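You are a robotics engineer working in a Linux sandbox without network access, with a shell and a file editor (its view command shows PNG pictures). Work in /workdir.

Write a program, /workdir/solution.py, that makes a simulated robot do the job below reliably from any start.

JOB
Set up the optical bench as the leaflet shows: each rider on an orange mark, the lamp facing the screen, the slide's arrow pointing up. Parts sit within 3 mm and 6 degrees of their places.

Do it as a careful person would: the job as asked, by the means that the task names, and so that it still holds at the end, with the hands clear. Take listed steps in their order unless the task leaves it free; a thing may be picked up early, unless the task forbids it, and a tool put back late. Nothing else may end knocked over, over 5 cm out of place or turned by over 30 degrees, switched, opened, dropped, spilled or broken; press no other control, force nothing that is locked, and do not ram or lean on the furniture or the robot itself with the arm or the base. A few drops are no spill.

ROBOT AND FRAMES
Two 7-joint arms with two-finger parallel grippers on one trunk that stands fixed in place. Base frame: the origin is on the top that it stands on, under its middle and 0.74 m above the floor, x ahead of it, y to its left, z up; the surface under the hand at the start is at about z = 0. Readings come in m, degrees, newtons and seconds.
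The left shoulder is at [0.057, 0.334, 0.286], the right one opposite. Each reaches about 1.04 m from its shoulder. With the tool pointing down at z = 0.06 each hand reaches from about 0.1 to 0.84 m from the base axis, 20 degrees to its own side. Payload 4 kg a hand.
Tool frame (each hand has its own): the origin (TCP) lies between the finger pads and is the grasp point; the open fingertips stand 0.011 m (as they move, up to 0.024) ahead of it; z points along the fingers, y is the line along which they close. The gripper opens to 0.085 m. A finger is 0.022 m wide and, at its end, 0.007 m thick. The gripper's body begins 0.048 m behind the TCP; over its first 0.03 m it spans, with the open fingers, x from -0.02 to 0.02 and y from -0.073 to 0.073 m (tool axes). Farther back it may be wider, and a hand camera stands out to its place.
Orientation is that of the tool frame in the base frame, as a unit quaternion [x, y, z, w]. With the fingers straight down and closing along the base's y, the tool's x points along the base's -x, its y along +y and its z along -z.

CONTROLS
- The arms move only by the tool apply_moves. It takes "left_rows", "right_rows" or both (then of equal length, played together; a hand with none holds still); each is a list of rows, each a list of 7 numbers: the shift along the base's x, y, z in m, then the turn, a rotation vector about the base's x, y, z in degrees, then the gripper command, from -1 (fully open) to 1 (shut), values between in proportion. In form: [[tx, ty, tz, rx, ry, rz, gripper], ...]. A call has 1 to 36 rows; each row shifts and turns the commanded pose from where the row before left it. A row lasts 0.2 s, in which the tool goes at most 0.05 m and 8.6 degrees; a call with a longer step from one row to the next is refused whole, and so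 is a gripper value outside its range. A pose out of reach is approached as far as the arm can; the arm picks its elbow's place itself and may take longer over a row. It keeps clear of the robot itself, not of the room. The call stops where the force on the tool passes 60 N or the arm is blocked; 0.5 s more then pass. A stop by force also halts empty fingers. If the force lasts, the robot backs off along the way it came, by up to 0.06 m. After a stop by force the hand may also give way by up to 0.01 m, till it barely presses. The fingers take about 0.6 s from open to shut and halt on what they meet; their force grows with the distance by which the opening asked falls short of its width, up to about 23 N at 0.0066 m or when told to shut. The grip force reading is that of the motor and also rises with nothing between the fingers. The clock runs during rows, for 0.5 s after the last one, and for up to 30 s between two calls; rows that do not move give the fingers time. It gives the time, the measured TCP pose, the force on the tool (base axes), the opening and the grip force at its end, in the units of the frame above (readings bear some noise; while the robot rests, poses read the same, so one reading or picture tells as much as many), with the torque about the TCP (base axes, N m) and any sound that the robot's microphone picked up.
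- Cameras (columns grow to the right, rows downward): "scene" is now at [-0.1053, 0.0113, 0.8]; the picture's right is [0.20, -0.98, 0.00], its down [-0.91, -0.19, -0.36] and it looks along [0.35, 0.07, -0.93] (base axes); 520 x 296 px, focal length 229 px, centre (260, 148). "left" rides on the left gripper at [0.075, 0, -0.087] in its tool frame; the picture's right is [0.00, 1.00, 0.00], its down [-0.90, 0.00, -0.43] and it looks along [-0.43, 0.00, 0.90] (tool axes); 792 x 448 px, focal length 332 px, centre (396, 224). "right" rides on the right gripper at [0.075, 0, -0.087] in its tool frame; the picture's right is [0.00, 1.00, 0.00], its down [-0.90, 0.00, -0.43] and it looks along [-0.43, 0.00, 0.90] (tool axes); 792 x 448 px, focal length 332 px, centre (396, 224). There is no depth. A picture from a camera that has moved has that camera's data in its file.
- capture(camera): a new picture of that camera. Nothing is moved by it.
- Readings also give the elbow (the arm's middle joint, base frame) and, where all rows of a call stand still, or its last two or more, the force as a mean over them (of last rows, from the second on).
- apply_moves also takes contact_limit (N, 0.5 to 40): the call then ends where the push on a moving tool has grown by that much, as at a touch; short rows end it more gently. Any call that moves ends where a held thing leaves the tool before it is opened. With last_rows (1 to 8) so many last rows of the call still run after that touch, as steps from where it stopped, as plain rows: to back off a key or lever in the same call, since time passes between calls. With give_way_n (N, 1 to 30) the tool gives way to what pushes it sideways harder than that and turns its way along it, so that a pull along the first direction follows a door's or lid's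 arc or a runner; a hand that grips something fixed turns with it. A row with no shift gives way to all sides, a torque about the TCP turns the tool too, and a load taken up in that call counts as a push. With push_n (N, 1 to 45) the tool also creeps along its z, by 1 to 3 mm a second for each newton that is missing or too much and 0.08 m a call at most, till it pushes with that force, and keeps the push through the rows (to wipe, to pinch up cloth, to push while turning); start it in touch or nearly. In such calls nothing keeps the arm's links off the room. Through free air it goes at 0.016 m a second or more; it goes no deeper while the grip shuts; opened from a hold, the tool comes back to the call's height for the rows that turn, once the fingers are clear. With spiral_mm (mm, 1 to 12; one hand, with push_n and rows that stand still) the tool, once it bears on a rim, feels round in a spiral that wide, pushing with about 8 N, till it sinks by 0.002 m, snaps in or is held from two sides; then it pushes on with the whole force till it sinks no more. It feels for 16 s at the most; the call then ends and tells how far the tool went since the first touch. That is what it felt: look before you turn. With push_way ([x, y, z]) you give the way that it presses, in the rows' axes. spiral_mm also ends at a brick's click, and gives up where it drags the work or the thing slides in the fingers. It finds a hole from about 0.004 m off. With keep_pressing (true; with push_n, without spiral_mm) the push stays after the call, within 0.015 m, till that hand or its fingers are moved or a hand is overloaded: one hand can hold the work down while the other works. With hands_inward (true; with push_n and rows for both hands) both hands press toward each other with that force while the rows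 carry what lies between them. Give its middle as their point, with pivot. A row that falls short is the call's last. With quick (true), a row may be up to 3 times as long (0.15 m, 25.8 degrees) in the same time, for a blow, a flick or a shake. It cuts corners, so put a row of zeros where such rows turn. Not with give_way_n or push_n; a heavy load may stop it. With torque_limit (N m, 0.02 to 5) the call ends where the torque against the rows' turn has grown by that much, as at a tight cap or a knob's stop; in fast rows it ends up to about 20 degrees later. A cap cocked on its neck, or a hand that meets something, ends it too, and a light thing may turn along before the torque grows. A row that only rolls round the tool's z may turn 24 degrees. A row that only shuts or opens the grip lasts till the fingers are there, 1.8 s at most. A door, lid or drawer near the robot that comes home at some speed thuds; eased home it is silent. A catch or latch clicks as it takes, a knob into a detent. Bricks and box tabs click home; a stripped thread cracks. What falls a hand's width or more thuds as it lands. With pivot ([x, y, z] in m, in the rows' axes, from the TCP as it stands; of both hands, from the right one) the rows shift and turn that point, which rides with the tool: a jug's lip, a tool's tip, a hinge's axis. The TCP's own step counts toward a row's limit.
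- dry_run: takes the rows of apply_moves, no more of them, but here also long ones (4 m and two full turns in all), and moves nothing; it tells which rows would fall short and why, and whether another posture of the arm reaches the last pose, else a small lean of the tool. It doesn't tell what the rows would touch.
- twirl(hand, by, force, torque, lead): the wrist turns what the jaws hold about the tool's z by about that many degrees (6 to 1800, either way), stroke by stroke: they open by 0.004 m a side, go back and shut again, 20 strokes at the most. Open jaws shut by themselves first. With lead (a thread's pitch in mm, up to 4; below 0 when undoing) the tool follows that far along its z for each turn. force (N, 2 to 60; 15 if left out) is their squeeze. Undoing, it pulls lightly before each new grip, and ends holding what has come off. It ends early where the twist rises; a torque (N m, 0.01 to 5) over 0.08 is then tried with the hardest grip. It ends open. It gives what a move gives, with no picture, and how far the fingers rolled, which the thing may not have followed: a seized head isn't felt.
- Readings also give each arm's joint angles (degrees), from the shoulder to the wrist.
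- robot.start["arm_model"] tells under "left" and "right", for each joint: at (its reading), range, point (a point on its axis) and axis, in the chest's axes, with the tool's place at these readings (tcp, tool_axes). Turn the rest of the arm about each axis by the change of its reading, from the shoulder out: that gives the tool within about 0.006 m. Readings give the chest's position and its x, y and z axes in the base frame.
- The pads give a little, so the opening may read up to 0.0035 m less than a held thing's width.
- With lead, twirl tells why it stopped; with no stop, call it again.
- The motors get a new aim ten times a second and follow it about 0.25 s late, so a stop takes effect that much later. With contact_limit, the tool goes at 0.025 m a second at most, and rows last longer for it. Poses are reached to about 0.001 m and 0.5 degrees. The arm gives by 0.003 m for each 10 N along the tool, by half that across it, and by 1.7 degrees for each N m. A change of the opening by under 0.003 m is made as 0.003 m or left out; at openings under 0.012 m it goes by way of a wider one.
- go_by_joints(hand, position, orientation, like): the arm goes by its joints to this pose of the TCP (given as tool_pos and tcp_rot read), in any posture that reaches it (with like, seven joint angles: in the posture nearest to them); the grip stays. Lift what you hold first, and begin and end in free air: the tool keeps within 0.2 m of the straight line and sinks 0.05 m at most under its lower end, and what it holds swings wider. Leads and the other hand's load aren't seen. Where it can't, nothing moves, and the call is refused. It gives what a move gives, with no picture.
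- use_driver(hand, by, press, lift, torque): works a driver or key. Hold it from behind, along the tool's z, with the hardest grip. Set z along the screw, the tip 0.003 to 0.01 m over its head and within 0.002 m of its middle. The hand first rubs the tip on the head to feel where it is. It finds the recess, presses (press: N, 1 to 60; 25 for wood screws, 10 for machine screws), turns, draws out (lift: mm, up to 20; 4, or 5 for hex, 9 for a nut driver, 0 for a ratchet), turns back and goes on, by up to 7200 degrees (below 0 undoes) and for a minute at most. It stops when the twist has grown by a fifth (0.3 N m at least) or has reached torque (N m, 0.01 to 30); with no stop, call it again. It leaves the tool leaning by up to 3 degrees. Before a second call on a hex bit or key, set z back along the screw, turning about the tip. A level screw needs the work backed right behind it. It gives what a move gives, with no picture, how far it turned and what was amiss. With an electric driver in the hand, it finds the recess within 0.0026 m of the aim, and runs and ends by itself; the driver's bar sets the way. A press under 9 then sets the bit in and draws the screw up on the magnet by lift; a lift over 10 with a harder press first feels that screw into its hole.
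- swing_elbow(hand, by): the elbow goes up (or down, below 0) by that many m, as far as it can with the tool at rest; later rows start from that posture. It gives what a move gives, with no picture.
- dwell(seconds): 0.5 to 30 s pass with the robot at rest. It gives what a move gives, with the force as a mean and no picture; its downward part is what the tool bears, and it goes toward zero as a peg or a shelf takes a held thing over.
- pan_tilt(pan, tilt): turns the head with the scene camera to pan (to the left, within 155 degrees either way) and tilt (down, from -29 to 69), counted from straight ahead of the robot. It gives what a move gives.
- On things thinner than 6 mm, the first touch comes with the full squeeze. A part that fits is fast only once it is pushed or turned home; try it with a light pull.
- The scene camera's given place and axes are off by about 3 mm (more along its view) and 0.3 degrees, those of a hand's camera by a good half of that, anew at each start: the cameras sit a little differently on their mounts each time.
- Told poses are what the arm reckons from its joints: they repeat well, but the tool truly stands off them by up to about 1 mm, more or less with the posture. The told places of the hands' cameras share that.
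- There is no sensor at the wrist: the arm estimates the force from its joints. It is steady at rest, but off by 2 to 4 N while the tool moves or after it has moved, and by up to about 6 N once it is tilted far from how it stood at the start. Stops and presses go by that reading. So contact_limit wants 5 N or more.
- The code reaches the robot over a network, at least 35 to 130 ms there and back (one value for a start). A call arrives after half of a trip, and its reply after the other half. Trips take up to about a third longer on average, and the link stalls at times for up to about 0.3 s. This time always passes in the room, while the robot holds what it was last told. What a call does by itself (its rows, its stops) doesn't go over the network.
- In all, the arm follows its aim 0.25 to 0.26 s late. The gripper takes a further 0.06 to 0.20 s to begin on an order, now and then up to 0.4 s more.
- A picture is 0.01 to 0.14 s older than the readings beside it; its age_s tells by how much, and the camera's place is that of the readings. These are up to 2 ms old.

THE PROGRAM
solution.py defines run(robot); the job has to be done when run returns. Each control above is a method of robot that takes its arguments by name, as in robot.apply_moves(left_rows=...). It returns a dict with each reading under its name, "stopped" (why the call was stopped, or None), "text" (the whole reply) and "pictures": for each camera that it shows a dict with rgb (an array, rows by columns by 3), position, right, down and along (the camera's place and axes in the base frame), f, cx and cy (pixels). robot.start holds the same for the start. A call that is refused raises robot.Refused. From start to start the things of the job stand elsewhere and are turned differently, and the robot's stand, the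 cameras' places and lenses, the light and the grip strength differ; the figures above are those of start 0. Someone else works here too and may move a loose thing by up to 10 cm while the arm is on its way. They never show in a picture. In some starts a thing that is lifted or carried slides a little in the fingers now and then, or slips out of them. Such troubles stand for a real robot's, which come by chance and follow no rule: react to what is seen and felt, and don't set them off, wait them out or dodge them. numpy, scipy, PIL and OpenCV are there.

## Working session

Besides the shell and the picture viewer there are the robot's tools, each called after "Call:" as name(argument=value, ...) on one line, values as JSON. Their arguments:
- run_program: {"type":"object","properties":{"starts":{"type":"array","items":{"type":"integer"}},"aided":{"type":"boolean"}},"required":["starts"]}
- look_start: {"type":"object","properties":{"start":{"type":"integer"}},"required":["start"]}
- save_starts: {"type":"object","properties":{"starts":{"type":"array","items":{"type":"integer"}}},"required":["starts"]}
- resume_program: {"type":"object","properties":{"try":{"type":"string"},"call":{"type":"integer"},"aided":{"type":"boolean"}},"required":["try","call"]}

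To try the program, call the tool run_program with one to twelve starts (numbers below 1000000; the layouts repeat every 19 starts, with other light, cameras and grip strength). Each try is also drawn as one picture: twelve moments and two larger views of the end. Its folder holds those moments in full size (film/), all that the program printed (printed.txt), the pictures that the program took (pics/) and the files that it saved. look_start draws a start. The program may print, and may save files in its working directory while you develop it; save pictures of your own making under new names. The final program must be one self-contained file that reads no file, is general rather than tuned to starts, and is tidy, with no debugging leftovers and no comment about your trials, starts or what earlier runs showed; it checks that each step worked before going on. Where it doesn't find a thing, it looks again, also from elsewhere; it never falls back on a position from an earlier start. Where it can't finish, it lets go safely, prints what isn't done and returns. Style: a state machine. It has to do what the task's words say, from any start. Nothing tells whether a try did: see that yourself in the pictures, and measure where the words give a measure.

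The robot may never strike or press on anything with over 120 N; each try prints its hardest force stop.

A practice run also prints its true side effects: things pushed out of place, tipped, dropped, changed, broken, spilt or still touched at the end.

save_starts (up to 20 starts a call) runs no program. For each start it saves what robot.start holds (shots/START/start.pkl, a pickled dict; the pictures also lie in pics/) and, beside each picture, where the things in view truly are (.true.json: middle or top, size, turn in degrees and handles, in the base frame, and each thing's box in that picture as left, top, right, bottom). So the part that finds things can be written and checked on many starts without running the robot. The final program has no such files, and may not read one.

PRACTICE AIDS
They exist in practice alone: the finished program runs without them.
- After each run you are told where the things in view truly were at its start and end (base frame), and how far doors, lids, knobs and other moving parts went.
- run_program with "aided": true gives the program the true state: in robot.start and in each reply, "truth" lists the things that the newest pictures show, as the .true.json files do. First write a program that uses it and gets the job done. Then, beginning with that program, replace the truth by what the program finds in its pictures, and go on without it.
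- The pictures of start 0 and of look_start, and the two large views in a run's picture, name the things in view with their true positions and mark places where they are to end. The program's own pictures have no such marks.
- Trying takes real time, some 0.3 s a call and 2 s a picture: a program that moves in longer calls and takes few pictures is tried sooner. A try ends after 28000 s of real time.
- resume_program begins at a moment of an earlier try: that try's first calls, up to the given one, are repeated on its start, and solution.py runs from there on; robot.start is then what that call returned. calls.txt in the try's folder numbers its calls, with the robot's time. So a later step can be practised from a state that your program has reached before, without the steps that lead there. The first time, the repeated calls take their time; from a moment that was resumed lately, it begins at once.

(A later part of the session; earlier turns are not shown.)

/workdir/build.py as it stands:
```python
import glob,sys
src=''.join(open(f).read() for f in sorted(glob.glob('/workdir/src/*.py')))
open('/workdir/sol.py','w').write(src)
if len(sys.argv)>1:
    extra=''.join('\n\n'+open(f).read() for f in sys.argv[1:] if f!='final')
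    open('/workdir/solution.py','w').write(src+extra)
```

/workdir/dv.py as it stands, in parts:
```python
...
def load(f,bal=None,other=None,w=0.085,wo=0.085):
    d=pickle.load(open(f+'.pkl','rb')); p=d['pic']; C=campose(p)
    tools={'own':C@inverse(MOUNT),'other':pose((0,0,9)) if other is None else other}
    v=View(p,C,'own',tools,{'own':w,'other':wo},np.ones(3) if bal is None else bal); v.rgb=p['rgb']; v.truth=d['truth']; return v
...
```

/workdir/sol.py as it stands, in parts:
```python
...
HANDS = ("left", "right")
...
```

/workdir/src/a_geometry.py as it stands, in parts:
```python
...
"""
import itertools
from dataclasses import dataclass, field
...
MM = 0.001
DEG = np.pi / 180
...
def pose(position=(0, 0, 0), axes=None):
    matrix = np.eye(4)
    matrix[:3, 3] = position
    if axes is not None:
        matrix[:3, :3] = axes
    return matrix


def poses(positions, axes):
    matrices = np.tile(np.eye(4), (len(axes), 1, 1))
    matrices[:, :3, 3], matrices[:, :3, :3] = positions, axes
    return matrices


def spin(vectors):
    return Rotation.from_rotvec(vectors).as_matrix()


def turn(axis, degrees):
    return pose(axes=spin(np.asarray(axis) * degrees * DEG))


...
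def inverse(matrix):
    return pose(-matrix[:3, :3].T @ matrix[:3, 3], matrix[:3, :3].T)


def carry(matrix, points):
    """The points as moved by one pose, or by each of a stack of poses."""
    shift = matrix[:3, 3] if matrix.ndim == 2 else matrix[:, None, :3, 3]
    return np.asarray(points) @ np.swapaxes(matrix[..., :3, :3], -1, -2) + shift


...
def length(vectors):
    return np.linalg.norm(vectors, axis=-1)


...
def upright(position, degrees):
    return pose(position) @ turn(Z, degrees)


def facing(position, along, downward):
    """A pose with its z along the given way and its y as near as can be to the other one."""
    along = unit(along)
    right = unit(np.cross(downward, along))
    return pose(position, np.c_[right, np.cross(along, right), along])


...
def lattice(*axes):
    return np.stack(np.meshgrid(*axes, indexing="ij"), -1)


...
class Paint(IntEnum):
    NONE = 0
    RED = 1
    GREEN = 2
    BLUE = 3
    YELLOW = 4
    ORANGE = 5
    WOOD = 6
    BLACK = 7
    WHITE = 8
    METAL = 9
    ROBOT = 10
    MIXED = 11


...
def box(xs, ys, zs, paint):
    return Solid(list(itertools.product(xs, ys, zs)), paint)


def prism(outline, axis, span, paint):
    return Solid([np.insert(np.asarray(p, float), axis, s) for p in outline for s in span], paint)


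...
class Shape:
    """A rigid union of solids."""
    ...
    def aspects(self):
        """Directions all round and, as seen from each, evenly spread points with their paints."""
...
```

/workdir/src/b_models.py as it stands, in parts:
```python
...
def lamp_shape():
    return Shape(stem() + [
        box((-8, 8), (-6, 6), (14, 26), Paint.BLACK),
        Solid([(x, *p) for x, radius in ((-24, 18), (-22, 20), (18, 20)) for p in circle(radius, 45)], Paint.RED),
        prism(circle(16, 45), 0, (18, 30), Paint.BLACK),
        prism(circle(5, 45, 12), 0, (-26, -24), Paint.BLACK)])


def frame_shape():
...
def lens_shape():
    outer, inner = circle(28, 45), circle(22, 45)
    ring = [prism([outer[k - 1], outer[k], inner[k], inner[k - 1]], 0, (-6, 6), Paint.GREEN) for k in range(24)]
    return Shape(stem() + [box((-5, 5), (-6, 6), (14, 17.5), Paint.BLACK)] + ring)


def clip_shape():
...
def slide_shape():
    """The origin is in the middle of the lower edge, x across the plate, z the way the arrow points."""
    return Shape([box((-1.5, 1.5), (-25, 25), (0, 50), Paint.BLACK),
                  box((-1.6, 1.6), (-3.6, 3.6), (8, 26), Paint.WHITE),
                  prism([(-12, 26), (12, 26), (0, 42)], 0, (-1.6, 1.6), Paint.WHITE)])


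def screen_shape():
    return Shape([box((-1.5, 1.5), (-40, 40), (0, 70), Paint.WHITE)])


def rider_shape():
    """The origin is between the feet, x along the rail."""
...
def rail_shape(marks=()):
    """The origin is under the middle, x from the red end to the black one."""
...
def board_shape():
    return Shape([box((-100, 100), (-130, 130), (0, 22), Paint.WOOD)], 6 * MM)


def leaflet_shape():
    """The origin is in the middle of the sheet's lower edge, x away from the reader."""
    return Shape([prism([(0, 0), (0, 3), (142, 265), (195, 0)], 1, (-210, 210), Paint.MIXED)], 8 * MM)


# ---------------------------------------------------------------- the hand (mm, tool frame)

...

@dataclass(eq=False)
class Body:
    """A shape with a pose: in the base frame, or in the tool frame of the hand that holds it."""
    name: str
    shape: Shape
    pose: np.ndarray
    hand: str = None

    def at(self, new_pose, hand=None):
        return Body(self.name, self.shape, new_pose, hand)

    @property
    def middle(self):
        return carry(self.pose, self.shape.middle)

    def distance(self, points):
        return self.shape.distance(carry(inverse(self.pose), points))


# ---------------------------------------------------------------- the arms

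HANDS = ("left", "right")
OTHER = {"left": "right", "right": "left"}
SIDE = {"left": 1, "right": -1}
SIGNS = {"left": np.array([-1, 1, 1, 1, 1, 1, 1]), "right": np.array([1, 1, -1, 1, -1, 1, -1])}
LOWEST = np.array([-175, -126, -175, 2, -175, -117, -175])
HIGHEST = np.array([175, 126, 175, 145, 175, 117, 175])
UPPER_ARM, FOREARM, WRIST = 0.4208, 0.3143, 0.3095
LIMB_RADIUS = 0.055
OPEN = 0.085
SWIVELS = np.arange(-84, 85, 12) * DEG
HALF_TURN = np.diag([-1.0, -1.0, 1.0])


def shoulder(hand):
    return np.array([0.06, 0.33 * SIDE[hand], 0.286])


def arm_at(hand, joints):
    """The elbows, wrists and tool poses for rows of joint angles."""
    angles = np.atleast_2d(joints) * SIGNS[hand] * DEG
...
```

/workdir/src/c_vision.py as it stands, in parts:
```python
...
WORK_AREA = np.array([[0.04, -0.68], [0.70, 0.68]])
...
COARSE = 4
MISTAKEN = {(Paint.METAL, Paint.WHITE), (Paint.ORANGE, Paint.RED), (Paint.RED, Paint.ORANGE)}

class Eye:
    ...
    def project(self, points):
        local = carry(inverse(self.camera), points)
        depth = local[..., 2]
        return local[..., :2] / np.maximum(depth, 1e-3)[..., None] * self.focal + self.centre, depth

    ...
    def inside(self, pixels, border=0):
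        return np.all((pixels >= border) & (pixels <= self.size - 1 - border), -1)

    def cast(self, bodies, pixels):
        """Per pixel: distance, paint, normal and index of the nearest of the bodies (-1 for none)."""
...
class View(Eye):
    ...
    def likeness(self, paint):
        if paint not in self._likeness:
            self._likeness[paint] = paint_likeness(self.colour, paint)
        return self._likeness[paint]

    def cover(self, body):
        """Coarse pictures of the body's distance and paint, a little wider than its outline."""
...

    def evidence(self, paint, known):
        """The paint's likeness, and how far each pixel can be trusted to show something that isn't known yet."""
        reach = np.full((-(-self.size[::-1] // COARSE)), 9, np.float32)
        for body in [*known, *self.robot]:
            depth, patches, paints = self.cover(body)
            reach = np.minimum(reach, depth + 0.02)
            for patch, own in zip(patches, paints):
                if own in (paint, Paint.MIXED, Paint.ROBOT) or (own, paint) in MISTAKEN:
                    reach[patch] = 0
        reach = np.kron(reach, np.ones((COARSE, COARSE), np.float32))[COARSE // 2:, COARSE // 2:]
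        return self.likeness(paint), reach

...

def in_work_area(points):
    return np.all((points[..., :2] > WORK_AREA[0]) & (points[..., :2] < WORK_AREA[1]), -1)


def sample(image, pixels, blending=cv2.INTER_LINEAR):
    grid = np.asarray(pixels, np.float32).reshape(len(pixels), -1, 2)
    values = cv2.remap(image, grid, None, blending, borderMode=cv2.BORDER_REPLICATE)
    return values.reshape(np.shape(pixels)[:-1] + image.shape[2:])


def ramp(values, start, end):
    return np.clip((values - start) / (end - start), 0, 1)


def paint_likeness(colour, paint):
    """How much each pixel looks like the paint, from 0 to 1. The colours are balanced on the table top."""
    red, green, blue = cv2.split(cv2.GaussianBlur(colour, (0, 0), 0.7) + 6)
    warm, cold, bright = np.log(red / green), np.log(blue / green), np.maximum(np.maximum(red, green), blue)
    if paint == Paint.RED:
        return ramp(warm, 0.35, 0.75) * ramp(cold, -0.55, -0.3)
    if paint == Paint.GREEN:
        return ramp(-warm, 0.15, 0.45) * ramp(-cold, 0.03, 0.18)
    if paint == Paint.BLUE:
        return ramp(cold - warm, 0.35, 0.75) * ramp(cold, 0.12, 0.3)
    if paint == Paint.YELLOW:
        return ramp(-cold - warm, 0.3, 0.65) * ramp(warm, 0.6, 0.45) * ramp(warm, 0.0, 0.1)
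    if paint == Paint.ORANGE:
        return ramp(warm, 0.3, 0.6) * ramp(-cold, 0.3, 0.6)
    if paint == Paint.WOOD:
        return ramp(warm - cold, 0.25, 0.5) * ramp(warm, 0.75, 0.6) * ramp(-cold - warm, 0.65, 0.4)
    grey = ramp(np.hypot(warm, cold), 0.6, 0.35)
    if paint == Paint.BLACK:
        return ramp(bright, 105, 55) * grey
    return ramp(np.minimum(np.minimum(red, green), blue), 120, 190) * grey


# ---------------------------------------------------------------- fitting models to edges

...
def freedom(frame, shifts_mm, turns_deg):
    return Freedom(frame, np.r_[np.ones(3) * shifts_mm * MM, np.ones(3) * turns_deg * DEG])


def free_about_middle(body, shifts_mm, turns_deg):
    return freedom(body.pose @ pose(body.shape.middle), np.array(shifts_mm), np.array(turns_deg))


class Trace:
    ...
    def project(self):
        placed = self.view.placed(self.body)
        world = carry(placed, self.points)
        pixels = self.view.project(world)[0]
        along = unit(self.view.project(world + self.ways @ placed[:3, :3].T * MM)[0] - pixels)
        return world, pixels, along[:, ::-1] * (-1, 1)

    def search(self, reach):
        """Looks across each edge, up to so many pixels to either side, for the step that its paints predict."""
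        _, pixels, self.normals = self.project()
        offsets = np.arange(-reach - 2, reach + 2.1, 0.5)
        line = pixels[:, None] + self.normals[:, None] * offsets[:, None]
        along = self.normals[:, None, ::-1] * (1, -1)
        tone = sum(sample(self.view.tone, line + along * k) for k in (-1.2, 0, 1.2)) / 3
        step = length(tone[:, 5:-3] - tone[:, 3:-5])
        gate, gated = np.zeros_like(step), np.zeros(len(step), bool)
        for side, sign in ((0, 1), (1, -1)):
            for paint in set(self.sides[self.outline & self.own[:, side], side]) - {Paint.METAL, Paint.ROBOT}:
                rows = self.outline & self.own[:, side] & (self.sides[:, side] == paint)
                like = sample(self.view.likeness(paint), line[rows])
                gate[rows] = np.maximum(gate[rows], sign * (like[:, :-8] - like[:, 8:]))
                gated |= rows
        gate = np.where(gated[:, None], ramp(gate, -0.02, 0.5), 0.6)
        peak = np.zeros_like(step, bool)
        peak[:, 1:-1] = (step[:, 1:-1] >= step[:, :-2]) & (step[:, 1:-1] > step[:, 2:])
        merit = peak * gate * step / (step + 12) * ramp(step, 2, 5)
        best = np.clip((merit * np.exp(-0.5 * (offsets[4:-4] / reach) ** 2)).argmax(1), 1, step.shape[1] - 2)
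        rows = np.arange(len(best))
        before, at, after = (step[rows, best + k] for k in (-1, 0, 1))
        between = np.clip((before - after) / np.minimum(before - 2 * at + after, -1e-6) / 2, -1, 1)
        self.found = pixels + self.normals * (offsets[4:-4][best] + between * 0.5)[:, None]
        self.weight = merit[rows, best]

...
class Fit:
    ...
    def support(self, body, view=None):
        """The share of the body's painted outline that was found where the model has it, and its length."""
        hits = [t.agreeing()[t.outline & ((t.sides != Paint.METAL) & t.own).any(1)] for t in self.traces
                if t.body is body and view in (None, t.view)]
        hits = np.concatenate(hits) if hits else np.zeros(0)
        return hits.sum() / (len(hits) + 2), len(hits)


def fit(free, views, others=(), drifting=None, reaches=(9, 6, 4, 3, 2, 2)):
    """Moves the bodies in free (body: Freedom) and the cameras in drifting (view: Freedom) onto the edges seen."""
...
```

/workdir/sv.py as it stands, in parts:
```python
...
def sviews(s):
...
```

View /workdir/pics/a.png

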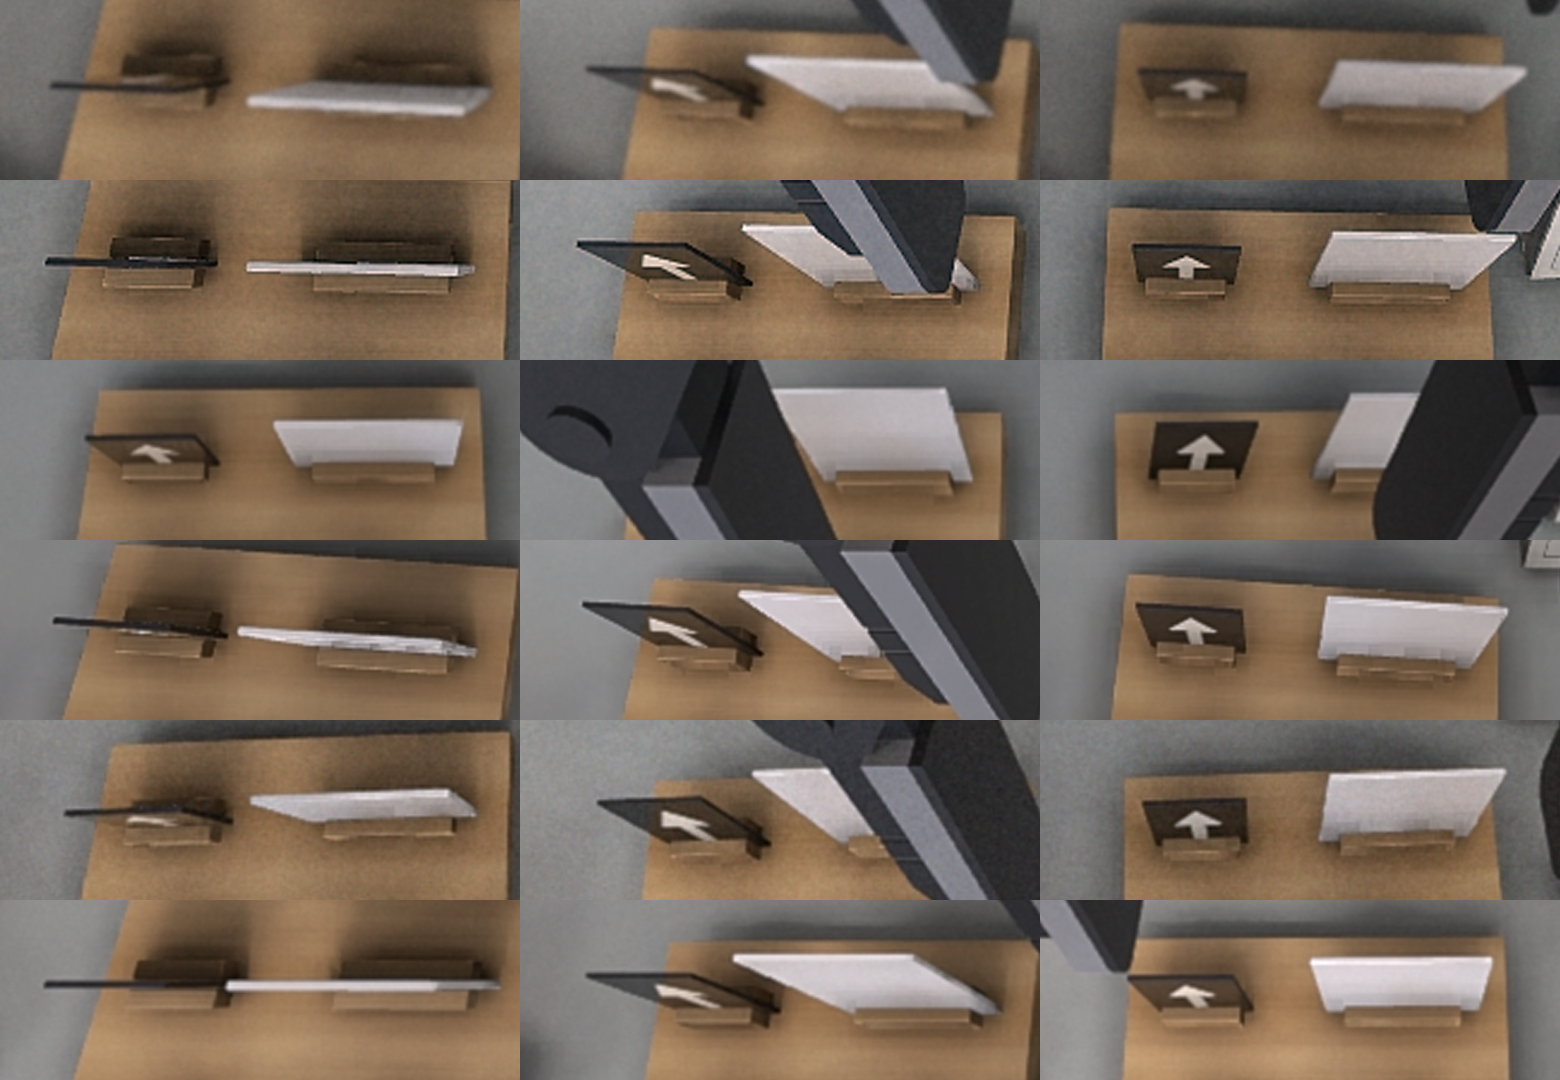

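```bash
cd /workdir && python - <<'E'
s=open('src/c_vision.py').read()
a=s.index('    if paint == Paint.RED:'); b=s.index('# ---------------------------------------------------------------- fitting')
s=s[:a]+'''    tint = np.hypot(warm, cold)
    tests = {
        Paint.RED: [(warm, 0.35, 0.75), (cold, -0.5, -0.3)],
        Paint.GREEN: [(warm, -0.05, -0.35), (cold, -0.05, -0.2)],
        Paint.BLUE: [(cold - warm, 0.2, 0.6), (cold, 0.1, 0.3)],
        Paint.YELLOW: [(cold, -0.45, -0.8), (warm, 0.6, 0.45), (warm, 0.05, 0.15)],
        Paint.ORANGE: [(warm, 0.3, 0.6), (cold, -0.15, -0.45)],
        Paint.WOOD: [(warm - cold, 0.2, 0.42), (warm, 0.5, 0.38), (cold, -0.7, -0.5), (warm, 0.03, 0.12)],
        Paint.BLACK: [(bright, 88, 50), (tint, 0.55, 0.3)],
        Paint.SMOKE: [(bright, 120, 75), (tint, 0.75, 0.5)],
        Paint.WHITE: [(bright, 130, 175), (tint, 0.32, 0.16)]}
    return np.prod([ramp(*test) for test in tests[paint]], 0)


'''+s[b:]
s=s.replace("{Paint.METAL, Paint.ROBOT}:","UNPAINTED:").replace("depth + 0.02","depth + 0.012")
s=s.replace("MISTAKEN = {(Paint.METAL, Paint.WHITE), (Paint.ORANGE, Paint.RED), (Paint.RED, Paint.ORANGE)}",
"UNPAINTED = {Paint.NONE, Paint.METAL, Paint.ROBOT, Paint.MIXED}\nMISTAKEN = {(Paint.METAL, Paint.WHITE), (Paint.BLACK, Paint.SMOKE), (Paint.SMOKE, Paint.BLACK),\n            (Paint.BLUE, Paint.SMOKE), (Paint.GREEN, Paint.SMOKE)}")
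a=s.index('    def evidence(self'); b=s.index('def in_work_area')
s=s[:a]+'''    def sight(self, paint, known):
        """Per coarse pixel: how far off something with this paint could be told from the known things."""
        reach = np.full(-(-self.size[::-1] // COARSE), 9, np.float32)
        for body in [*known, *self.robot]:
            depth, patches, paints = self.cover(body)
            reach = np.minimum(reach, depth + 0.012)
            for patch, own in zip(patches, paints):
                if own in (paint, Paint.MIXED, Paint.ROBOT) or (own, paint) in MISTAKEN:
                    reach[patch] = 0
        return reach

    def votes(self, points, paint, known, grown=1):
        """Per point: up to 1 where the picture has the paint, down to -1 where it hasn't, 0 where it can't tell."""
        pixels, depth = self.project(points)
        told = self.inside(pixels) & (depth > 0.04)
        told &= sample(self.sight(paint, known), pixels / COARSE, cv2.INTER_NEAREST) > length(points - self.camera[:3, 3])
        return told * (2 * sample(cv2.dilate(self.likeness(paint), np.ones((grown, grown))), pixels) - 1)


'''+s[b:]
open('src/c_vision.py','w').write(s)
s=open('src/a_geometry.py').read()
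s=s.replace('''    WHITE = 8
    METAL = 9
    ROBOT = 10
    MIXED = 11
''','''    SMOKE = 8
    WHITE = 9
    METAL = 10
    ROBOT = 11
    MIXED = 12
''')
s=s.replace("    return np.linalg.norm(vectors, axis=-1)\n","    return np.sqrt(np.einsum(\"...i,...i\", vectors, vectors))\n")
open('src/a_geometry.py','w').write(s)
s=open('src/b_models.py').read()
s=s.replace("(0, 50), Paint.BLACK),\n                  box((-1.6","(0, 50), Paint.SMOKE),\n                  box((-1.6")
s=s.replace('''# ---------------------------------------------------------------- the hand (mm''','''@dataclass(eq=False)
class Kind:
    """A kind of part.

    pinches: where the pads may bear (mm), the axis they close along, the width there (mm), a cost.
    lookalikes: turns about its middle after which it looks nearly the same.
    depth: how far it sinks into its seat.
    """
    shape: Shape
    paint: Paint
    pinches: list
    lookalikes: list
    depth: float


def around_x(degrees):
    return spin(X * degrees * DEG) @ Y


KINDS = {
    "rider": Kind(rider_shape(), Paint.BLACK,
                  [((0, 0, 39), Y, 22, 0), ((0, 0, 39), X, 22, 0.3), ((0, 0, 15), Y, 44, 1), ((0, 0, 18), X, 40, 1.5)],
                  [turn(Z, 90)], 14 * MM),
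    "lamp": Kind(lamp_shape(), Paint.RED,
                 [((-2, 0, 45), around_x(a), 40, 0) for a in range(-60, 61, 15)] + [((2, 0, 45), X, 56, 1)],
                 [turn(Z, 180)], 24 * MM),
    "frame": Kind(frame_shape(), Paint.BLUE,
                  [((0, 0, 40), Y, 60, 0), ((0, 0, 26), Y, 60, 0.3), ((0, 0, 11), X, 18, 1.5)]
                  + [((0, y, 40), X, 16, 1) for y in (-25, 25)], [], 24 * MM),
    "lens": Kind(lens_shape(), Paint.GREEN,
                 [((0, 0, 45), around_x(a), 56, 0) for a in range(-60, 61, 15)]
                 + [(around_x(a) * 23 + 45 * Z, X, 12, 0.8) for a in range(0, 181, 45)], [], 24 * MM),
    "clip": Kind(clip_shape(), Paint.YELLOW,
                 [((0, y, 24), X, 16, abs(y) / 40) for y in (-28, 0, 28)] + [((0, y, 20), Z, 24, 1.5) for y in (-30, 30)],
                 [], 24 * MM),
    "slide": Kind(slide_shape(), Paint.SMOKE,
                  [((0, 0, 38), X, 3, 0), ((0, 0, 42), Y, 50, 2), ((0, 0, 25), Y, 50, 1.5), ((0, 0, 25), Z, 50, 1.5)]
                  + [((0, y, z), X, 3, 0.6) for y in (-14, 14) for z in (12, 40)],
                  [turn(X, 90), turn(X, 180), turn(X, 270)], 34 * MM),
    "screen": Kind(screen_shape(), Paint.WHITE,
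                   [((0, 0, 56), X, 3, 0), ((0, 0, 35), Z, 70, 1.5), ((0, 0, 40), Y, 80, 3)]
                   + [((0, y, z), X, 3, 0.8) for y in (-28, 28) for z in (16, 54)], [turn(X, 90)], 18 * MM),
}


# ---------------------------------------------------------------- the hand (mm''')
open('src/b_models.py','w').write(s)
E
cat > src/d_finding.py <<'E'


# ---------------------------------------------------------------- finding things

PLAN_STEP = 3 * MM
CLUTTER = {Paint.ORANGE: 0.07, Paint.BLUE: 0.53}
ANY_TURNS = np.array([facing((0, 0, 0), way, (0.3, 0.5, 0.8))[:3, :3] @ spin(Z * angle * DEG)
                      for way in spread_directions(110) for angle in range(0, 360, 20)])
UPRIGHT_TURNS = spin(np.outer(np.arange(0, 360, 5) * DEG, Z))


def tally(views, points, paint, known, grown=1):
    votes = np.array([view.votes(points, paint, known, grown) for view in views])
    return votes.sum(0) / (np.count_nonzero(votes, 0) + 0.5)


def plan_points(height):
    return lattice(*(np.arange(*WORK_AREA[:, k], PLAN_STEP) for k in (0, 1)), [height])[:, :, 0]


def sweep(views, known, probes, headings):
    """The upright pose at which the probes (paint, point in mm, weight) score best, and that score from 0 to 1."""
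    plans = {(paint, height): tally(views, plan_points(height * MM), paint, known, 3).astype(np.float32)
             for paint, height in {(paint, point[2]) for paint, point, _ in probes}}
    best = (-np.inf, None)
    for heading in headings:
        total = 0
        for paint, point, weight in probes:
            plan, shift = plans[paint, point[2]], spin(Z * heading * DEG) @ point * MM / PLAN_STEP
            total = total + weight * cv2.warpAffine(plan, np.array([[1, 0, -shift[1]], [0, 1, -shift[0]]]), plan.shape[::-1])
        total = cv2.GaussianBlur(total, (0, 0), 1)
        if total.max() > best[0]:
            cell = np.array(np.unravel_index(total.argmax(), total.shape))
            best = (total.max(), upright((*(WORK_AREA[0] + cell * PLAN_STEP), 0), heading))
    return best[1], best[0] / sum(abs(weight) for *_, weight in probes)


def on_table(body, shift_mm, turn_deg):
    return free_about_middle(body, (shift_mm, shift_mm, 0.7), (0.1, 0.1, turn_deg))


def drifts(views, point):
    return {view: freedom(pose(point), 1.0, 0.15) for view in views}


def find_leaflet(views):
    probes = [(Paint.WHITE, (z * 0.536, y, z), 1) for z in (8, 70, 140) for y in (-200, -100, 0, 100, 200)]
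    probes += [(Paint.WHITE, (-12, y, 0), -1) for y in (-200, -100, 0, 100, 200)]
    probes += [(Paint.WHITE, (z * 0.536, y, z), -1.5) for z in (8, 70) for y in (-222, 222)]
    found, score = sweep(views, [], probes, range(-60, 61, 2))
    return Body("leaflet", leaflet_shape(), found) if score > 0.3 else None


def find_marks(views, known, rail):
    """Where the four orange marks are along the rail."""
    along = np.arange(-190, 190, 0.5)
    strips = lattice(along, [-33, -31, -29, -27, 27, 29, 31, 33], [24])[:, :, 0] * MM
    profile = np.maximum(tally(views, carry(rail.pose, strips), Paint.ORANGE, known) + 0.5, 0).mean(1)
    marks = []
    for _ in range(4):
        near = np.abs(along - along[ndimage.uniform_filter1d(profile, 20).argmax()]) < 14
        if profile[near].max() < 0.3:
            return None
        marks.append(np.average(along[near], weights=profile[near]) * MM)
        profile[near] = 0
    return sorted(marks)


def find_rail(views, known):
    """The rail and its marks, or None."""
    probes = [(Paint.ORANGE, (x, y, 24), weight) for y in (-30, 30)
              for x, weight in ((-192, -0.4), (-170, 1), (-148, -0.4), (148, -0.4), (170, 1), (192, -0.4))]
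    probes += [(Paint.RED, (-207, 0, 42), 1), (Paint.RED, (207, 0, 42), -0.5), (Paint.BLACK, (207, 0, 42), 0.5)]
    found, score = sweep(views, known, probes, np.arange(0, 360, 1.5))
    rail = Body("rail", rail_shape((-0.17, 0.17)), found)
    for _ in range(2):
        fit({rail: on_table(rail, 5, 2)}, views, known, drifts(views, rail.middle), (6, 4, 3, 2))
        marks = find_marks(views, known, rail)
        if score < 0.35 or marks is None:
            return None
        rail.shape = rail_shape(marks)
    return rail, marks


def find_boards(views, known):
    rim = [(100 * side, y) for side in (-1, 1) for y in (-100, 0, 100)] + [(x, 130 * side) for side in (-1, 1) for x in (-70, 0, 70)]
    probes = [(Paint.WOOD, (x * scale, y * scale, 22), weight) for x, y in rim for scale, weight in ((0.95, 1), (1.08, -0.7))]
    boards = []
    for _ in range(2):
        found, score = sweep(views, known + boards, probes, range(0, 180, 3))
        if score > 0.25:
            board = Body("board", board_shape(), found)
            fit({board: on_table(board, 8, 3)}, views, known + boards, drifts(views, board.middle))
            boards.append(board)
    return boards


def find_clutter(views, known):
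    """Large coloured things that aren't part of the kit: cloth lies low, a stand's foot has a rod above it."""
    found = []
    for paint, height in CLUTTER.items():
        points = plan_points(0.015)
        patches, count = ndimage.label(ndimage.binary_opening(tally(views, points, paint, known) > 0.1, np.ones((11, 11))))
        for k in range(1, count + 1):
            outline = points[patches == k][:, :2]
            outline = cv2.approxPolyDP(cv2.convexHull(np.float32(outline / MM)), 4, True)[:, 0]
            found.append(Body("clutter", Shape([prism(outline, 2, (0, height / MM), Paint.MIXED)], 8 * MM), np.eye(4)))
    return found


def painted_spots(views, known, kind, around=None, reach=0.17):
    """Middles of the places where several views agree on the kind's paint, the fullest first."""
    step = 5 * MM
    low, high = WORK_AREA if around is None else np.clip([around[:2] - reach, around[:2] + reach], *WORK_AREA)
    points = lattice(np.arange(low[0], high[0], step), np.arange(low[1], high[1], step), np.arange(0.003, 0.1, step))
    mass = np.maximum(tally(views, points, kind.paint, known, 3) - 0.35, 0)
    heaps = ndimage.gaussian_filter(mass, 2, mode="constant")
    points, heaps, mass = points[mass > 0], heaps[mass > 0], mass[mass > 0]
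    while heaps.max(initial=0) > 0.004:
        spot = points[heaps.argmax()]
        done = length(points - spot) < 0.025
        for _ in range(3):
            near = length(points - spot) < kind.shape.radius + step
            spot = np.average(points[near], 0, mass[near])
        heaps[done | (length(points - spot) < kind.shape.radius + step)] = 0
        yield spot


def colour_match(body, guesses, views, known):
    """For each guess of the body's pose: the area (mm2 a view) that has the right paint, less that which hasn't."""
    directions, points, paints = body.shape.aspects
    total, count = np.zeros(len(guesses)), 0
    for view in views:
        placed = guesses if body.hand is None else view.tools[body.hand] @ guesses
        toward = np.einsum("kij,ki->kj", placed[:, :3, :3], view.camera[:3, 3] - carry(placed, [body.shape.middle])[:, 0])
        aspect = (toward @ directions.T).argmax(1)
        world = carry(placed.astype(np.float32), points[aspect])
        count += view.inside(view.project(world[0, 0])[0])
        for paint in set(body.shape.paints) - UNPAINTED:
            own = paints[aspect] == paint
            columns = own.any(0)
            total += np.sum(view.votes(world[:, columns], paint, known) * own[:, columns], 1) * 9
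    return total / max(count, 1)


def sunk(shape, guesses):
    return np.maximum(-carry(guesses, shape.corners)[..., 2].min(1) - 2 * MM, 0)


def nudged(shape, guesses, shift, degrees, random):
    """The poses, each shifted and turned about the shape's middle by chance amounts of these sizes."""
    axes = spin(random.normal(size=(len(guesses), 3)) * degrees * DEG) @ guesses[:, :3, :3]
    middles = carry(guesses, [shape.middle])[:, 0] + random.normal(size=(len(guesses), 3)) * shift
    return poses(middles - axes @ shape.middle, axes)


def climb(body, guesses, score, steps):
    """Improves the best guesses by trial and error, and returns the best one."""
    random = np.random.default_rng(0)
    guesses = guesses[np.argsort(-score(guesses))[:24]]
    for shift, degrees in steps:
        trials = np.concatenate([guesses, nudged(body.shape, np.tile(guesses, (288 // len(guesses), 1, 1)), shift, degrees, random)])
        scores = score(trials).reshape(-1, len(guesses))
        winners = scores.argmax(0) * len(guesses) + np.arange(len(guesses))
        guesses = trials[winners[np.argsort(-scores.max(0))[:max(2, len(guesses) * 2 // 3)]]]
    return guesses[0]


@dataclass
class Sighting:
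    body: Body
    support: float
    match: float
    doubt: np.ndarray

    @property
    def merit(self):
        return self.support + self.match


def judge(body, result, views, known):
    """How well the views bear out a fitted body: by its edges and by its paints, each up to 1."""
    area = 9 * np.count_nonzero(body.shape.aspects[2]) / len(body.shape.aspects[2])
    match = colour_match(body, body.pose[None], views, known)[0] / area
    return Sighting(body, result.support(body)[0], match, np.sqrt(np.diag(result.doubts[body])))


def settle(body, views, known, shift_mm=5, turn_deg=6, reaches=(6, 4, 3, 2, 2)):
    body = body.at(body.pose, body.hand)
    result = fit({body: free_about_middle(body, shift_mm, turn_deg)}, views, known, drifts(views[:-1], body.middle), reaches)
    return judge(body, result, views, known)


def about_middle(body, motion):
    return body.at(body.pose @ pose(body.shape.middle) @ motion @ pose(-body.shape.middle), body.hand)


def recognise(name, spot, views, known):
    """The likeliest pose of a part of this kind whose paint is seen at the spot."""
    kind = KINDS[name]
    body, shape = Body(name, kind.shape, np.eye(4)), kind.shape
    views = [v for v in views if v.inside(v.project(spot)[0], 10) and v.cast(v.robot, v.project([spot])[0])[3][0] < 0]
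    views = sorted(views, key=lambda v: -length(v.camera[:3, 3] - spot))[-4:]
    if len(views) < 2:
        return Sighting(body, 0, 0, np.ones(6))
    heart = shape.aspects[1][shape.aspects[2] == kind.paint].mean(0)

    def score(guesses):
        return colour_match(body, guesses, views, known) - sunk(shape, guesses) / MM * 40

    standing = climb(body, poses(spot - UPRIGHT_TURNS @ heart, UPRIGHT_TURNS), score,
                     [(size * MM, np.array([0, 0, size])) for size in (6, 5, 3, 2, 1.5)])
    lying = climb(body, poses(spot - ANY_TURNS @ heart, ANY_TURNS), score,
                  [(size * MM, size * 2) for size in (5, 4, 3, 2, 1.5, 1)])
    standing = [settle(about_middle(body.at(standing), motion), views, known, 5, (1, 1, 6))
                for motion in [np.eye(4), *kind.lookalikes] if motion[2, 2] > 0.99]
    lying = [settle(about_middle(body.at(lying), motion), views, known) for motion in [np.eye(4), *kind.lookalikes]]
    standing, lying = (max(group, key=lambda s: s.merit) for group in (standing, lying))
    return standing if standing.merit > lying.merit - 0.08 else lying


def find_parts(name, count, views, known, around=None):
    found = []
    for spot in itertools.islice(painted_spots(views, known, KINDS[name], around), count + 3):
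        sighting = recognise(name, spot, views, known + [s.body for s in found])
        if sighting.merit > 0.7:
            found.append(sighting)
        if sum(s.merit > 1.1 for s in found) >= count:
            break
    return sorted(found, key=lambda s: -s.merit)[:count]
E
python build.py; cat > t12.py <<'E'
from t10 import *
import sys
def cmp(b,truth,key):
    t=min([t for t in truth if t['name'].endswith(key)],key=lambda t:length(b.middle[:2]-t['centre'][:2]))
    return (b.middle-t['centre'])/MM,(np.degrees(np.arctan2(b.pose[1,0],b.pose[0,0]))-t['yaw']+180)%360-180
for s in map(int,sys.argv[1:]):
    vs,truth=sviews(s); t0=time.time()
    L=find_leaflet(vs); C=find_clutter(vs,[L]); R,marks=find_rail(vs,[L]+C); B=find_boards(vs,[L,R]+C)
    print(s,'%.1fs'%(time.time()-t0),'leaf',*cmp(L,truth,'leaflet'),'rail %s %.1f'%cmp(R,truth,'rail'),np.array(marks)/MM,'boards',*['%s %.0f'%(cmp(b,truth,'board')[0][:2],(cmp(b,truth,'board')[1]+90)%180-90) for b in B],'clutter',*[np.r_[c.shape.low[:2],c.shape.high] for c in C])
    pickle.dump([(b.name,b.shape.solids,b.pose) for b in [L,R]+B+C],open(f'pics/fix{s}.pkl','wb'))
E
export OMP_NUM_THREADS=1; (python t12.py 0 1 2 3 4 5 6 7 8 9 > /tmp/o1 2>&1 &  python t12.py 10 11 12 13 14 15 16 17 18 > /tmp/o2 2>&1; wait); cat /tmp/o1 /tmp/o2
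```

```text
0 6.5s leaf [ 5.44 -1.4  -0.5 ] 89.0 rail [1.07 0.07 2.64] 0.5 [-170.04  -95.03   20.05  170.19] boards [ 0.23 -1.06] 0 [0.14 0.04] 0 clutter [0.19 0.5  0.35 0.66 0.07] [ 0.51 -0.68  0.66 -0.59  0.53]
1 6.3s leaf [ 5.5 -0.  -0.5] 91.0 rail [1.71 1.28 0.54] 0.2 [-169.95  -95.18   20.05  170.05] boards [1.   1.42] -0 [1.7  1.28] 0 clutter [0.24 0.55 0.42 0.68 0.07] [ 0.56 -0.64  0.7  -0.54  0.53]
2 6.4s leaf [ 6.26  0.8  -0.5 ] 91.0 rail [ 1.69 -0.39  1.72] -0.2 [-170.1   -95.03   20.34  170.22] boards [0.66 1.53] 0 [ 1.23 -0.97] 1 clutter [0.14 0.5  0.3  0.66 0.07] [ 0.46 -0.68  0.61 -0.59  0.53]
3 6.5s leaf [ 2.44  0.6  -0.5 ] 89.0 rail [-2.    1.58  1.62] -0.1 [-170.2   -95.33   19.7   170.02] boards [-1.39  1.39] -0 [-2.14  0.76] -0 clutter [0.24 0.54 0.42 0.68 0.07] [ 0.56 -0.64  0.7  -0.54  0.53]
4 6.4s leaf [ 3.5  0.  -0.5] 90.0 rail [-1.46 -2.35  3.11] -0.4 [-170.14  -95.24   19.92  170.07] boards [-0.59 -1.38] 0 [-1.75 -2.87] -0 clutter [0.24 0.55 0.42 0.68 0.07] [ 0.56 -0.65  0.7  -0.55  0.53]
5 6.4s leaf [ 3.5  0.  -0.5] 90.0 rail [ 0.87 -1.05  0.18] -0.0 [-169.85  -94.9    20.28  170.1 ] boards [ 0.23 -0.58] -0 [ 0.93 -1.17] 0 clutter [0.19 0.58 0.26 0.68 0.07] [0.27 0.54 0.37 0.68 0.07] [ 0.51 -0.64  0.66 -0.55  0.53]
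6 5.9s leaf [ 4.26  1.2  -0.5 ] 90.0 rail [0.   0.03 0.96] 0.2 [-170.11  -95.02   20.13  170.22] boards [0.14 0.18] -0 [-0.33  0.26] 0 clutter [0.19 0.55 0.37 0.68 0.07] [ 0.51 -0.64  0.66 -0.54  0.53]
7 5.8s leaf [ 2.5  2.  -0.5] 90.0 rail [0.75 0.81 2.7 ] 0.3 [-169.81  -94.98   20.17  170.05] boards [0.02 2.06] 0 [0.33 1.18] 0 clutter [0.18 0.45 0.35 0.6  0.07] [0.24 0.63 0.29 0.67 0.07] [ 0.51 -0.68  0.66 -0.63  0.53]
8 6.1s leaf [ 4.26  0.2  -0.5 ] 89.0 rail [ 0.73 -0.13 -0.19] 0.3 [-170.14  -95.09   20.09  170.1 ] boards [1.01 0.52] -0 [ 0.56 -1.62] -0 clutter [0.24 0.58 0.31 0.67 0.07] [0.32 0.55 0.42 0.68 0.07] [ 0.56 -0.64  0.7  -0.55  0.53]
9 5.1s leaf [ 3.5  1.  -0.5] 90.0 rail [-2.16  0.92  2.21] 0.3 [-170.05  -95.22   19.81  170.01] boards [-2.6  1.9] 0 [-1.87  1.02] 0 clutter [0.19 0.58 0.26 0.68 0.07] [0.26 0.55 0.36 0.68 0.07] [ 0.51 -0.64  0.66 -0.54  0.53]
10 6.5s leaf [ 4.44 -0.6  -0.5 ] 90.0 rail [1.59 1.25 1.41] 0.0 [-170.03  -95.09   19.95  170.05] boards [1.09 1.32] 0 [0.42 0.64] 0 clutter [0.24 0.55 0.42 0.68 0.07] [ 0.56 -0.64  0.7  -0.54  0.53]
11 6.2s leaf [ 5.44 -1.6  -0.5 ] 90.0 rail [ 0.2  -3.23  2.17] -0.1 [-170.32  -95.35   19.77  169.97] boards [ 1.51 -3.47] 1 [-1.55 -1.78] 1 clutter [0.24 0.54 0.42 0.68 0.07] [ 0.56 -0.64  0.7  -0.54  0.53]
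12 6.2s leaf [ 4.26 -1.2  -0.5 ] 90.0 rail [ 1.27 -0.75  1.87] 0.0 [-169.94  -95.2    19.81  169.97] boards [-0.08 -0.96] -0 [ 1.49 -1.51] 0 clutter [0.18 0.49 0.36 0.65 0.07] [ 0.51 -0.68  0.66 -0.59  0.53]
13 6.3s leaf [ 4.5 -3.  -0.5] 90.0 rail [ 0.94 -1.52  0.62] 0.5 [-170.17  -95.14   20.12  170.31] boards [-1.26  0.62] 0 [ 0.36 -0.77] -0 clutter [0.24 0.54 0.42 0.68 0.07] [ 0.56 -0.64  0.7  -0.54  0.53]
14 6.3s leaf [ 4.5 -1.  -0.5] 90.0 rail [-1.38  0.78  1.07] 0.1 [-170.17  -95.41   19.56  169.66] boards [-1.92  0.25] -1 [-0.62  0.3 ] -0 clutter [0.24 0.54 0.42 0.68 0.07] [ 0.56 -0.64  0.7  -0.54  0.53]
15 6.2s leaf [ 4.5  2.  -0.5] 90.0 rail [1.72 0.41 1.96] -0.4 [-169.82  -94.71   20.37  169.98] boards [ 1.37 -0.2 ] 0 [ 1.07 -0.15] -0 clutter [0.2  0.58 0.26 0.67 0.07] [0.27 0.54 0.37 0.68 0.07] [ 0.51 -0.64  0.66 -0.55  0.53]
16 6.1s leaf [ 4.5 -1.  -0.5] 88.0 rail [ 0.8  -0.74  3.08] 0.1 [-170.12  -94.99   20.37  170.27] boards [ 0.52 -1.03] 0 [0.3  0.55] 0 clutter [0.24 0.54 0.42 0.68 0.07] [ 0.56 -0.64  0.7  -0.54  0.53]
17 5.9s leaf [ 4.44 -1.4  -0.5 ] 91.0 rail [1.36 2.85 0.56] -0.5 [-169.79  -95.     20.06  169.9 ] boards [1.45 2.34] 0 [1.07 2.2 ] -0 clutter [0.33 0.64 0.36 0.68 0.07] [ 0.56 -0.54  0.7  -0.45  0.53]
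18 6.0s leaf [ 2.44  1.4  -0.5 ] 90.0 rail [0.89 1.9  2.01] -0.3 [-170.11  -95.     20.08  170.02] boards [0.23 2.2 ] -0 [0.23 1.13] -0 clutter [0.18 0.5  0.38 0.66 0.07] [ 0.51 -0.68  0.66 -0.59  0.53]
```

```bash
cd /workdir && sed -i 's/(Paint.WHITE, (-12, y, 0), -1)/(Paint.WHITE, (-6, y, 0), -1)/' src/d_finding.py && cat >> src/c_vision.py <<'E'


def camera_mount(views, hand, told_mount):
    """Where the camera truly sits on the hand, from where it sees that hand's fingers."""
    shape = next(body.shape for body in views[0].robot if body.hand == hand)
    fingers = Body("hand", Shape(shape.solids[:4], 1.5 * MM), np.eye(4), hand)
    links = Body("links", Shape(shape.solids[4:]), np.eye(4), hand)
    bare = [copy.copy(view) for view in views]
    for view in bare:
        view.robot, view.camera = [links], view.tools[hand] @ told_mount
    result = fit({fingers: freedom(told_mount, np.array([2, 2, 3]), 0.2)}, bare, reaches=(12, 9, 6, 4, 3, 3, 2, 2))
    return inverse(fingers.pose) @ told_mount if result.support(fingers)[0] > 0.4 else told_mount
E
sed -i 's/^import itertools/import copy\nimport itertools/' src/a_geometry.py; python build.py
cat > t13.py <<'E'
from t10 import *
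import sys
def cviews(s):
    vs,truth=sviews(s)
    for h in HANDS:
        own=[v for v in vs if v.hand==h]; M=camera_mount(own,h,MOUNT)
        for v in own: v.camera=v.camera@inverse(MOUNT)@M
    return vs,truth
def fixed(s): return [Body(n,Shape(so,5*MM),p) for n,so,p in pickle.load(open(f'pics/fix{s}.pkl','rb'))]
if __name__=='__main__':
 for s in map(int,sys.argv[1:]):
    vs,truth=cviews(s); known=fixed(s); t0=time.time(); out=[]; parts=[]
    for name,n in (('lamp',1),('frame',1),('lens',1),('clip',1),('screen',1),('rider',4),('slide',1)):
        F=find_parts(name,n,vs,known); known+=[f.body for f in F]; parts+=[f.body for f in F]
        if len(F)<n: out.append(f'{name} MISSING')
        for f in F:
            b=f.body; t=min([t for t in truth if t['name'].endswith(name)],key=lambda t:length(b.middle[:2]-t['centre'][:2]))
            e=(b.middle-t['centre'])/MM; tilt=np.degrees(np.arccos(b.pose[2,2])); dy=(np.degrees(np.arctan2(b.pose[1,0],b.pose[0,0]))-t['yaw']+(90 if name in('slide','screen') else 0)+90)%180-90
            if length(e)>2.5 or abs(tilt-t['tilt'])>3 or (abs(dy)>3 and t['tilt']<30) or f.merit<1.2: out.append('%s e%s tilt %.0f/%d dyaw %.0f s%.2f m%.2f'%(name,e.round(),tilt,t['tilt'],dy,f.support,f.match))
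    print(s,'%.0fs'%(time.time()-t0),'; '.join(out))
    pickle.dump([(b.name,b.pose) for b in parts],open(f'pics/parts{s}.pkl','wb'))
E
cat > all.sh <<'E'
export OMP_NUM_THREADS=1 OPENBLAS_NUM_THREADS=1; (python $1 0 1 2 3 4 5 6 7 8 9 > /tmp/o1 2>&1 &  python $1 10 11 12 13 14 15 16 17 18 > /tmp/o2 2>&1; wait); cat /tmp/o1 /tmp/o2
E
time bash all.sh t13.py
```

```text
Traceback (most recent call last):
  File "/workdir/t13.py", line 14, in <module>
    F=find_parts(name,n,vs,known); known+=[f.body for f in F]; parts+=[f.body for f in F]
  File "/workdir/sol.py", line 1035, in find_parts
    sighting = recognise(name, spot, views, known + [s.body for s in found])
  File "/workdir/sol.py", line 1021, in recognise
    standing = climb(body, poses(spot - UPRIGHT_TURNS @ heart, UPRIGHT_TURNS), score,
  File "/workdir/sol.py", line 973, in climb
    scores = score(trials).reshape(-1, len(guesses))
             ~~~~~^^^^^^^^
  File "/workdir/sol.py", line 1019, in score
    return colour_match(body, guesses, views, known) - sunk(shape, guesses) / MM * 40
           ~~~~~~~~~~~~^^^^^^^^^^^^^^^^^^^^^^^^^^^^^
  File "/workdir/sol.py", line 952, in colour_match
    total += np.sum(view.votes(world[:, columns], paint, known) * own[:, columns], 1) * 9
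                    ~~~~~~~~~~^^^^^^^^^^^^^^^^^^^^^^^^^^^^^^^^^
  File "/workdir/sol.py", line 617, in votes
    told &= sample(self.sight(paint, known), pixels / COARSE, cv2.INTER_NEAREST) > length(points - self.camera[:3, 3])
            ~~~~~~^^^^^^^^^^^^^^^^^^^^^^^^^^^^^^^^^^^^^^^^^^^^^^^^^^^^^^^^^^^^^^
  File "/workdir/sol.py", line 627, in sample
    values = cv2.remap(image, grid, None, blending, borderMode=cv2.BORDER_REPLICATE)
cv2.error: OpenCV(4.12.0) /io/opencv/modules/imgproc/src/imgwarp.cpp:1703: error: (-215:Assertion failed) !_map1.empty() in function 'remap'

Traceback (most recent call last):
  File "/workdir/t13.py", line 14, in <module>
    F=find_parts(name,n,vs,known); known+=[f.body for f in F]; parts+=[f.body for f in F]
  File "/workdir/sol.py", line 1035, in find_parts
    sighting = recognise(name, spot, views, known + [s.body for s in found])
  File "/workdir/sol.py", line 1021, in recognise
    standing = climb(body, poses(spot - UPRIGHT_TURNS @ heart, UPRIGHT_TURNS), score,
  File "/workdir/sol.py", line 973, in climb
    scores = score(trials).reshape(-1, len(guesses))
             ~~~~~^^^^^^^^
  File "/workdir/sol.py", line 1019, in score
    return colour_match(body, guesses, views, known) - sunk(shape, guesses) / MM * 40
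           ~~~~~~~~~~~~^^^^^^^^^^^^^^^^^^^^^^^^^^^^^
  File "/workdir/sol.py", line 952, in colour_match
    total += np.sum(view.votes(world[:, columns], paint, known) * own[:, columns], 1) * 9
                    ~~~~~~~~~~^^^^^^^^^^^^^^^^^^^^^^^^^^^^^^^^^
  File "/workdir/sol.py", line 617, in votes
    told &= sample(self.sight(paint, known), pixels / COARSE, cv2.INTER_NEAREST) > length(points - self.camera[:3, 3])
            ~~~~~~^^^^^^^^^^^^^^^^^^^^^^^^^^^^^^^^^^^^^^^^^^^^^^^^^^^^^^^^^^^^^^
  File "/workdir/sol.py", line 627, in sample
    values = cv2.remap(image, grid, None, blending, borderMode=cv2.BORDER_REPLICATE)
cv2.error: OpenCV(4.12.0) /io/opencv/modules/imgproc/src/imgwarp.cpp:1703: error: (-215:Assertion failed) !_map1.empty() in function 'remap'

real	0m13.003s
user	0m22.250s
sys	0m1.194s
```

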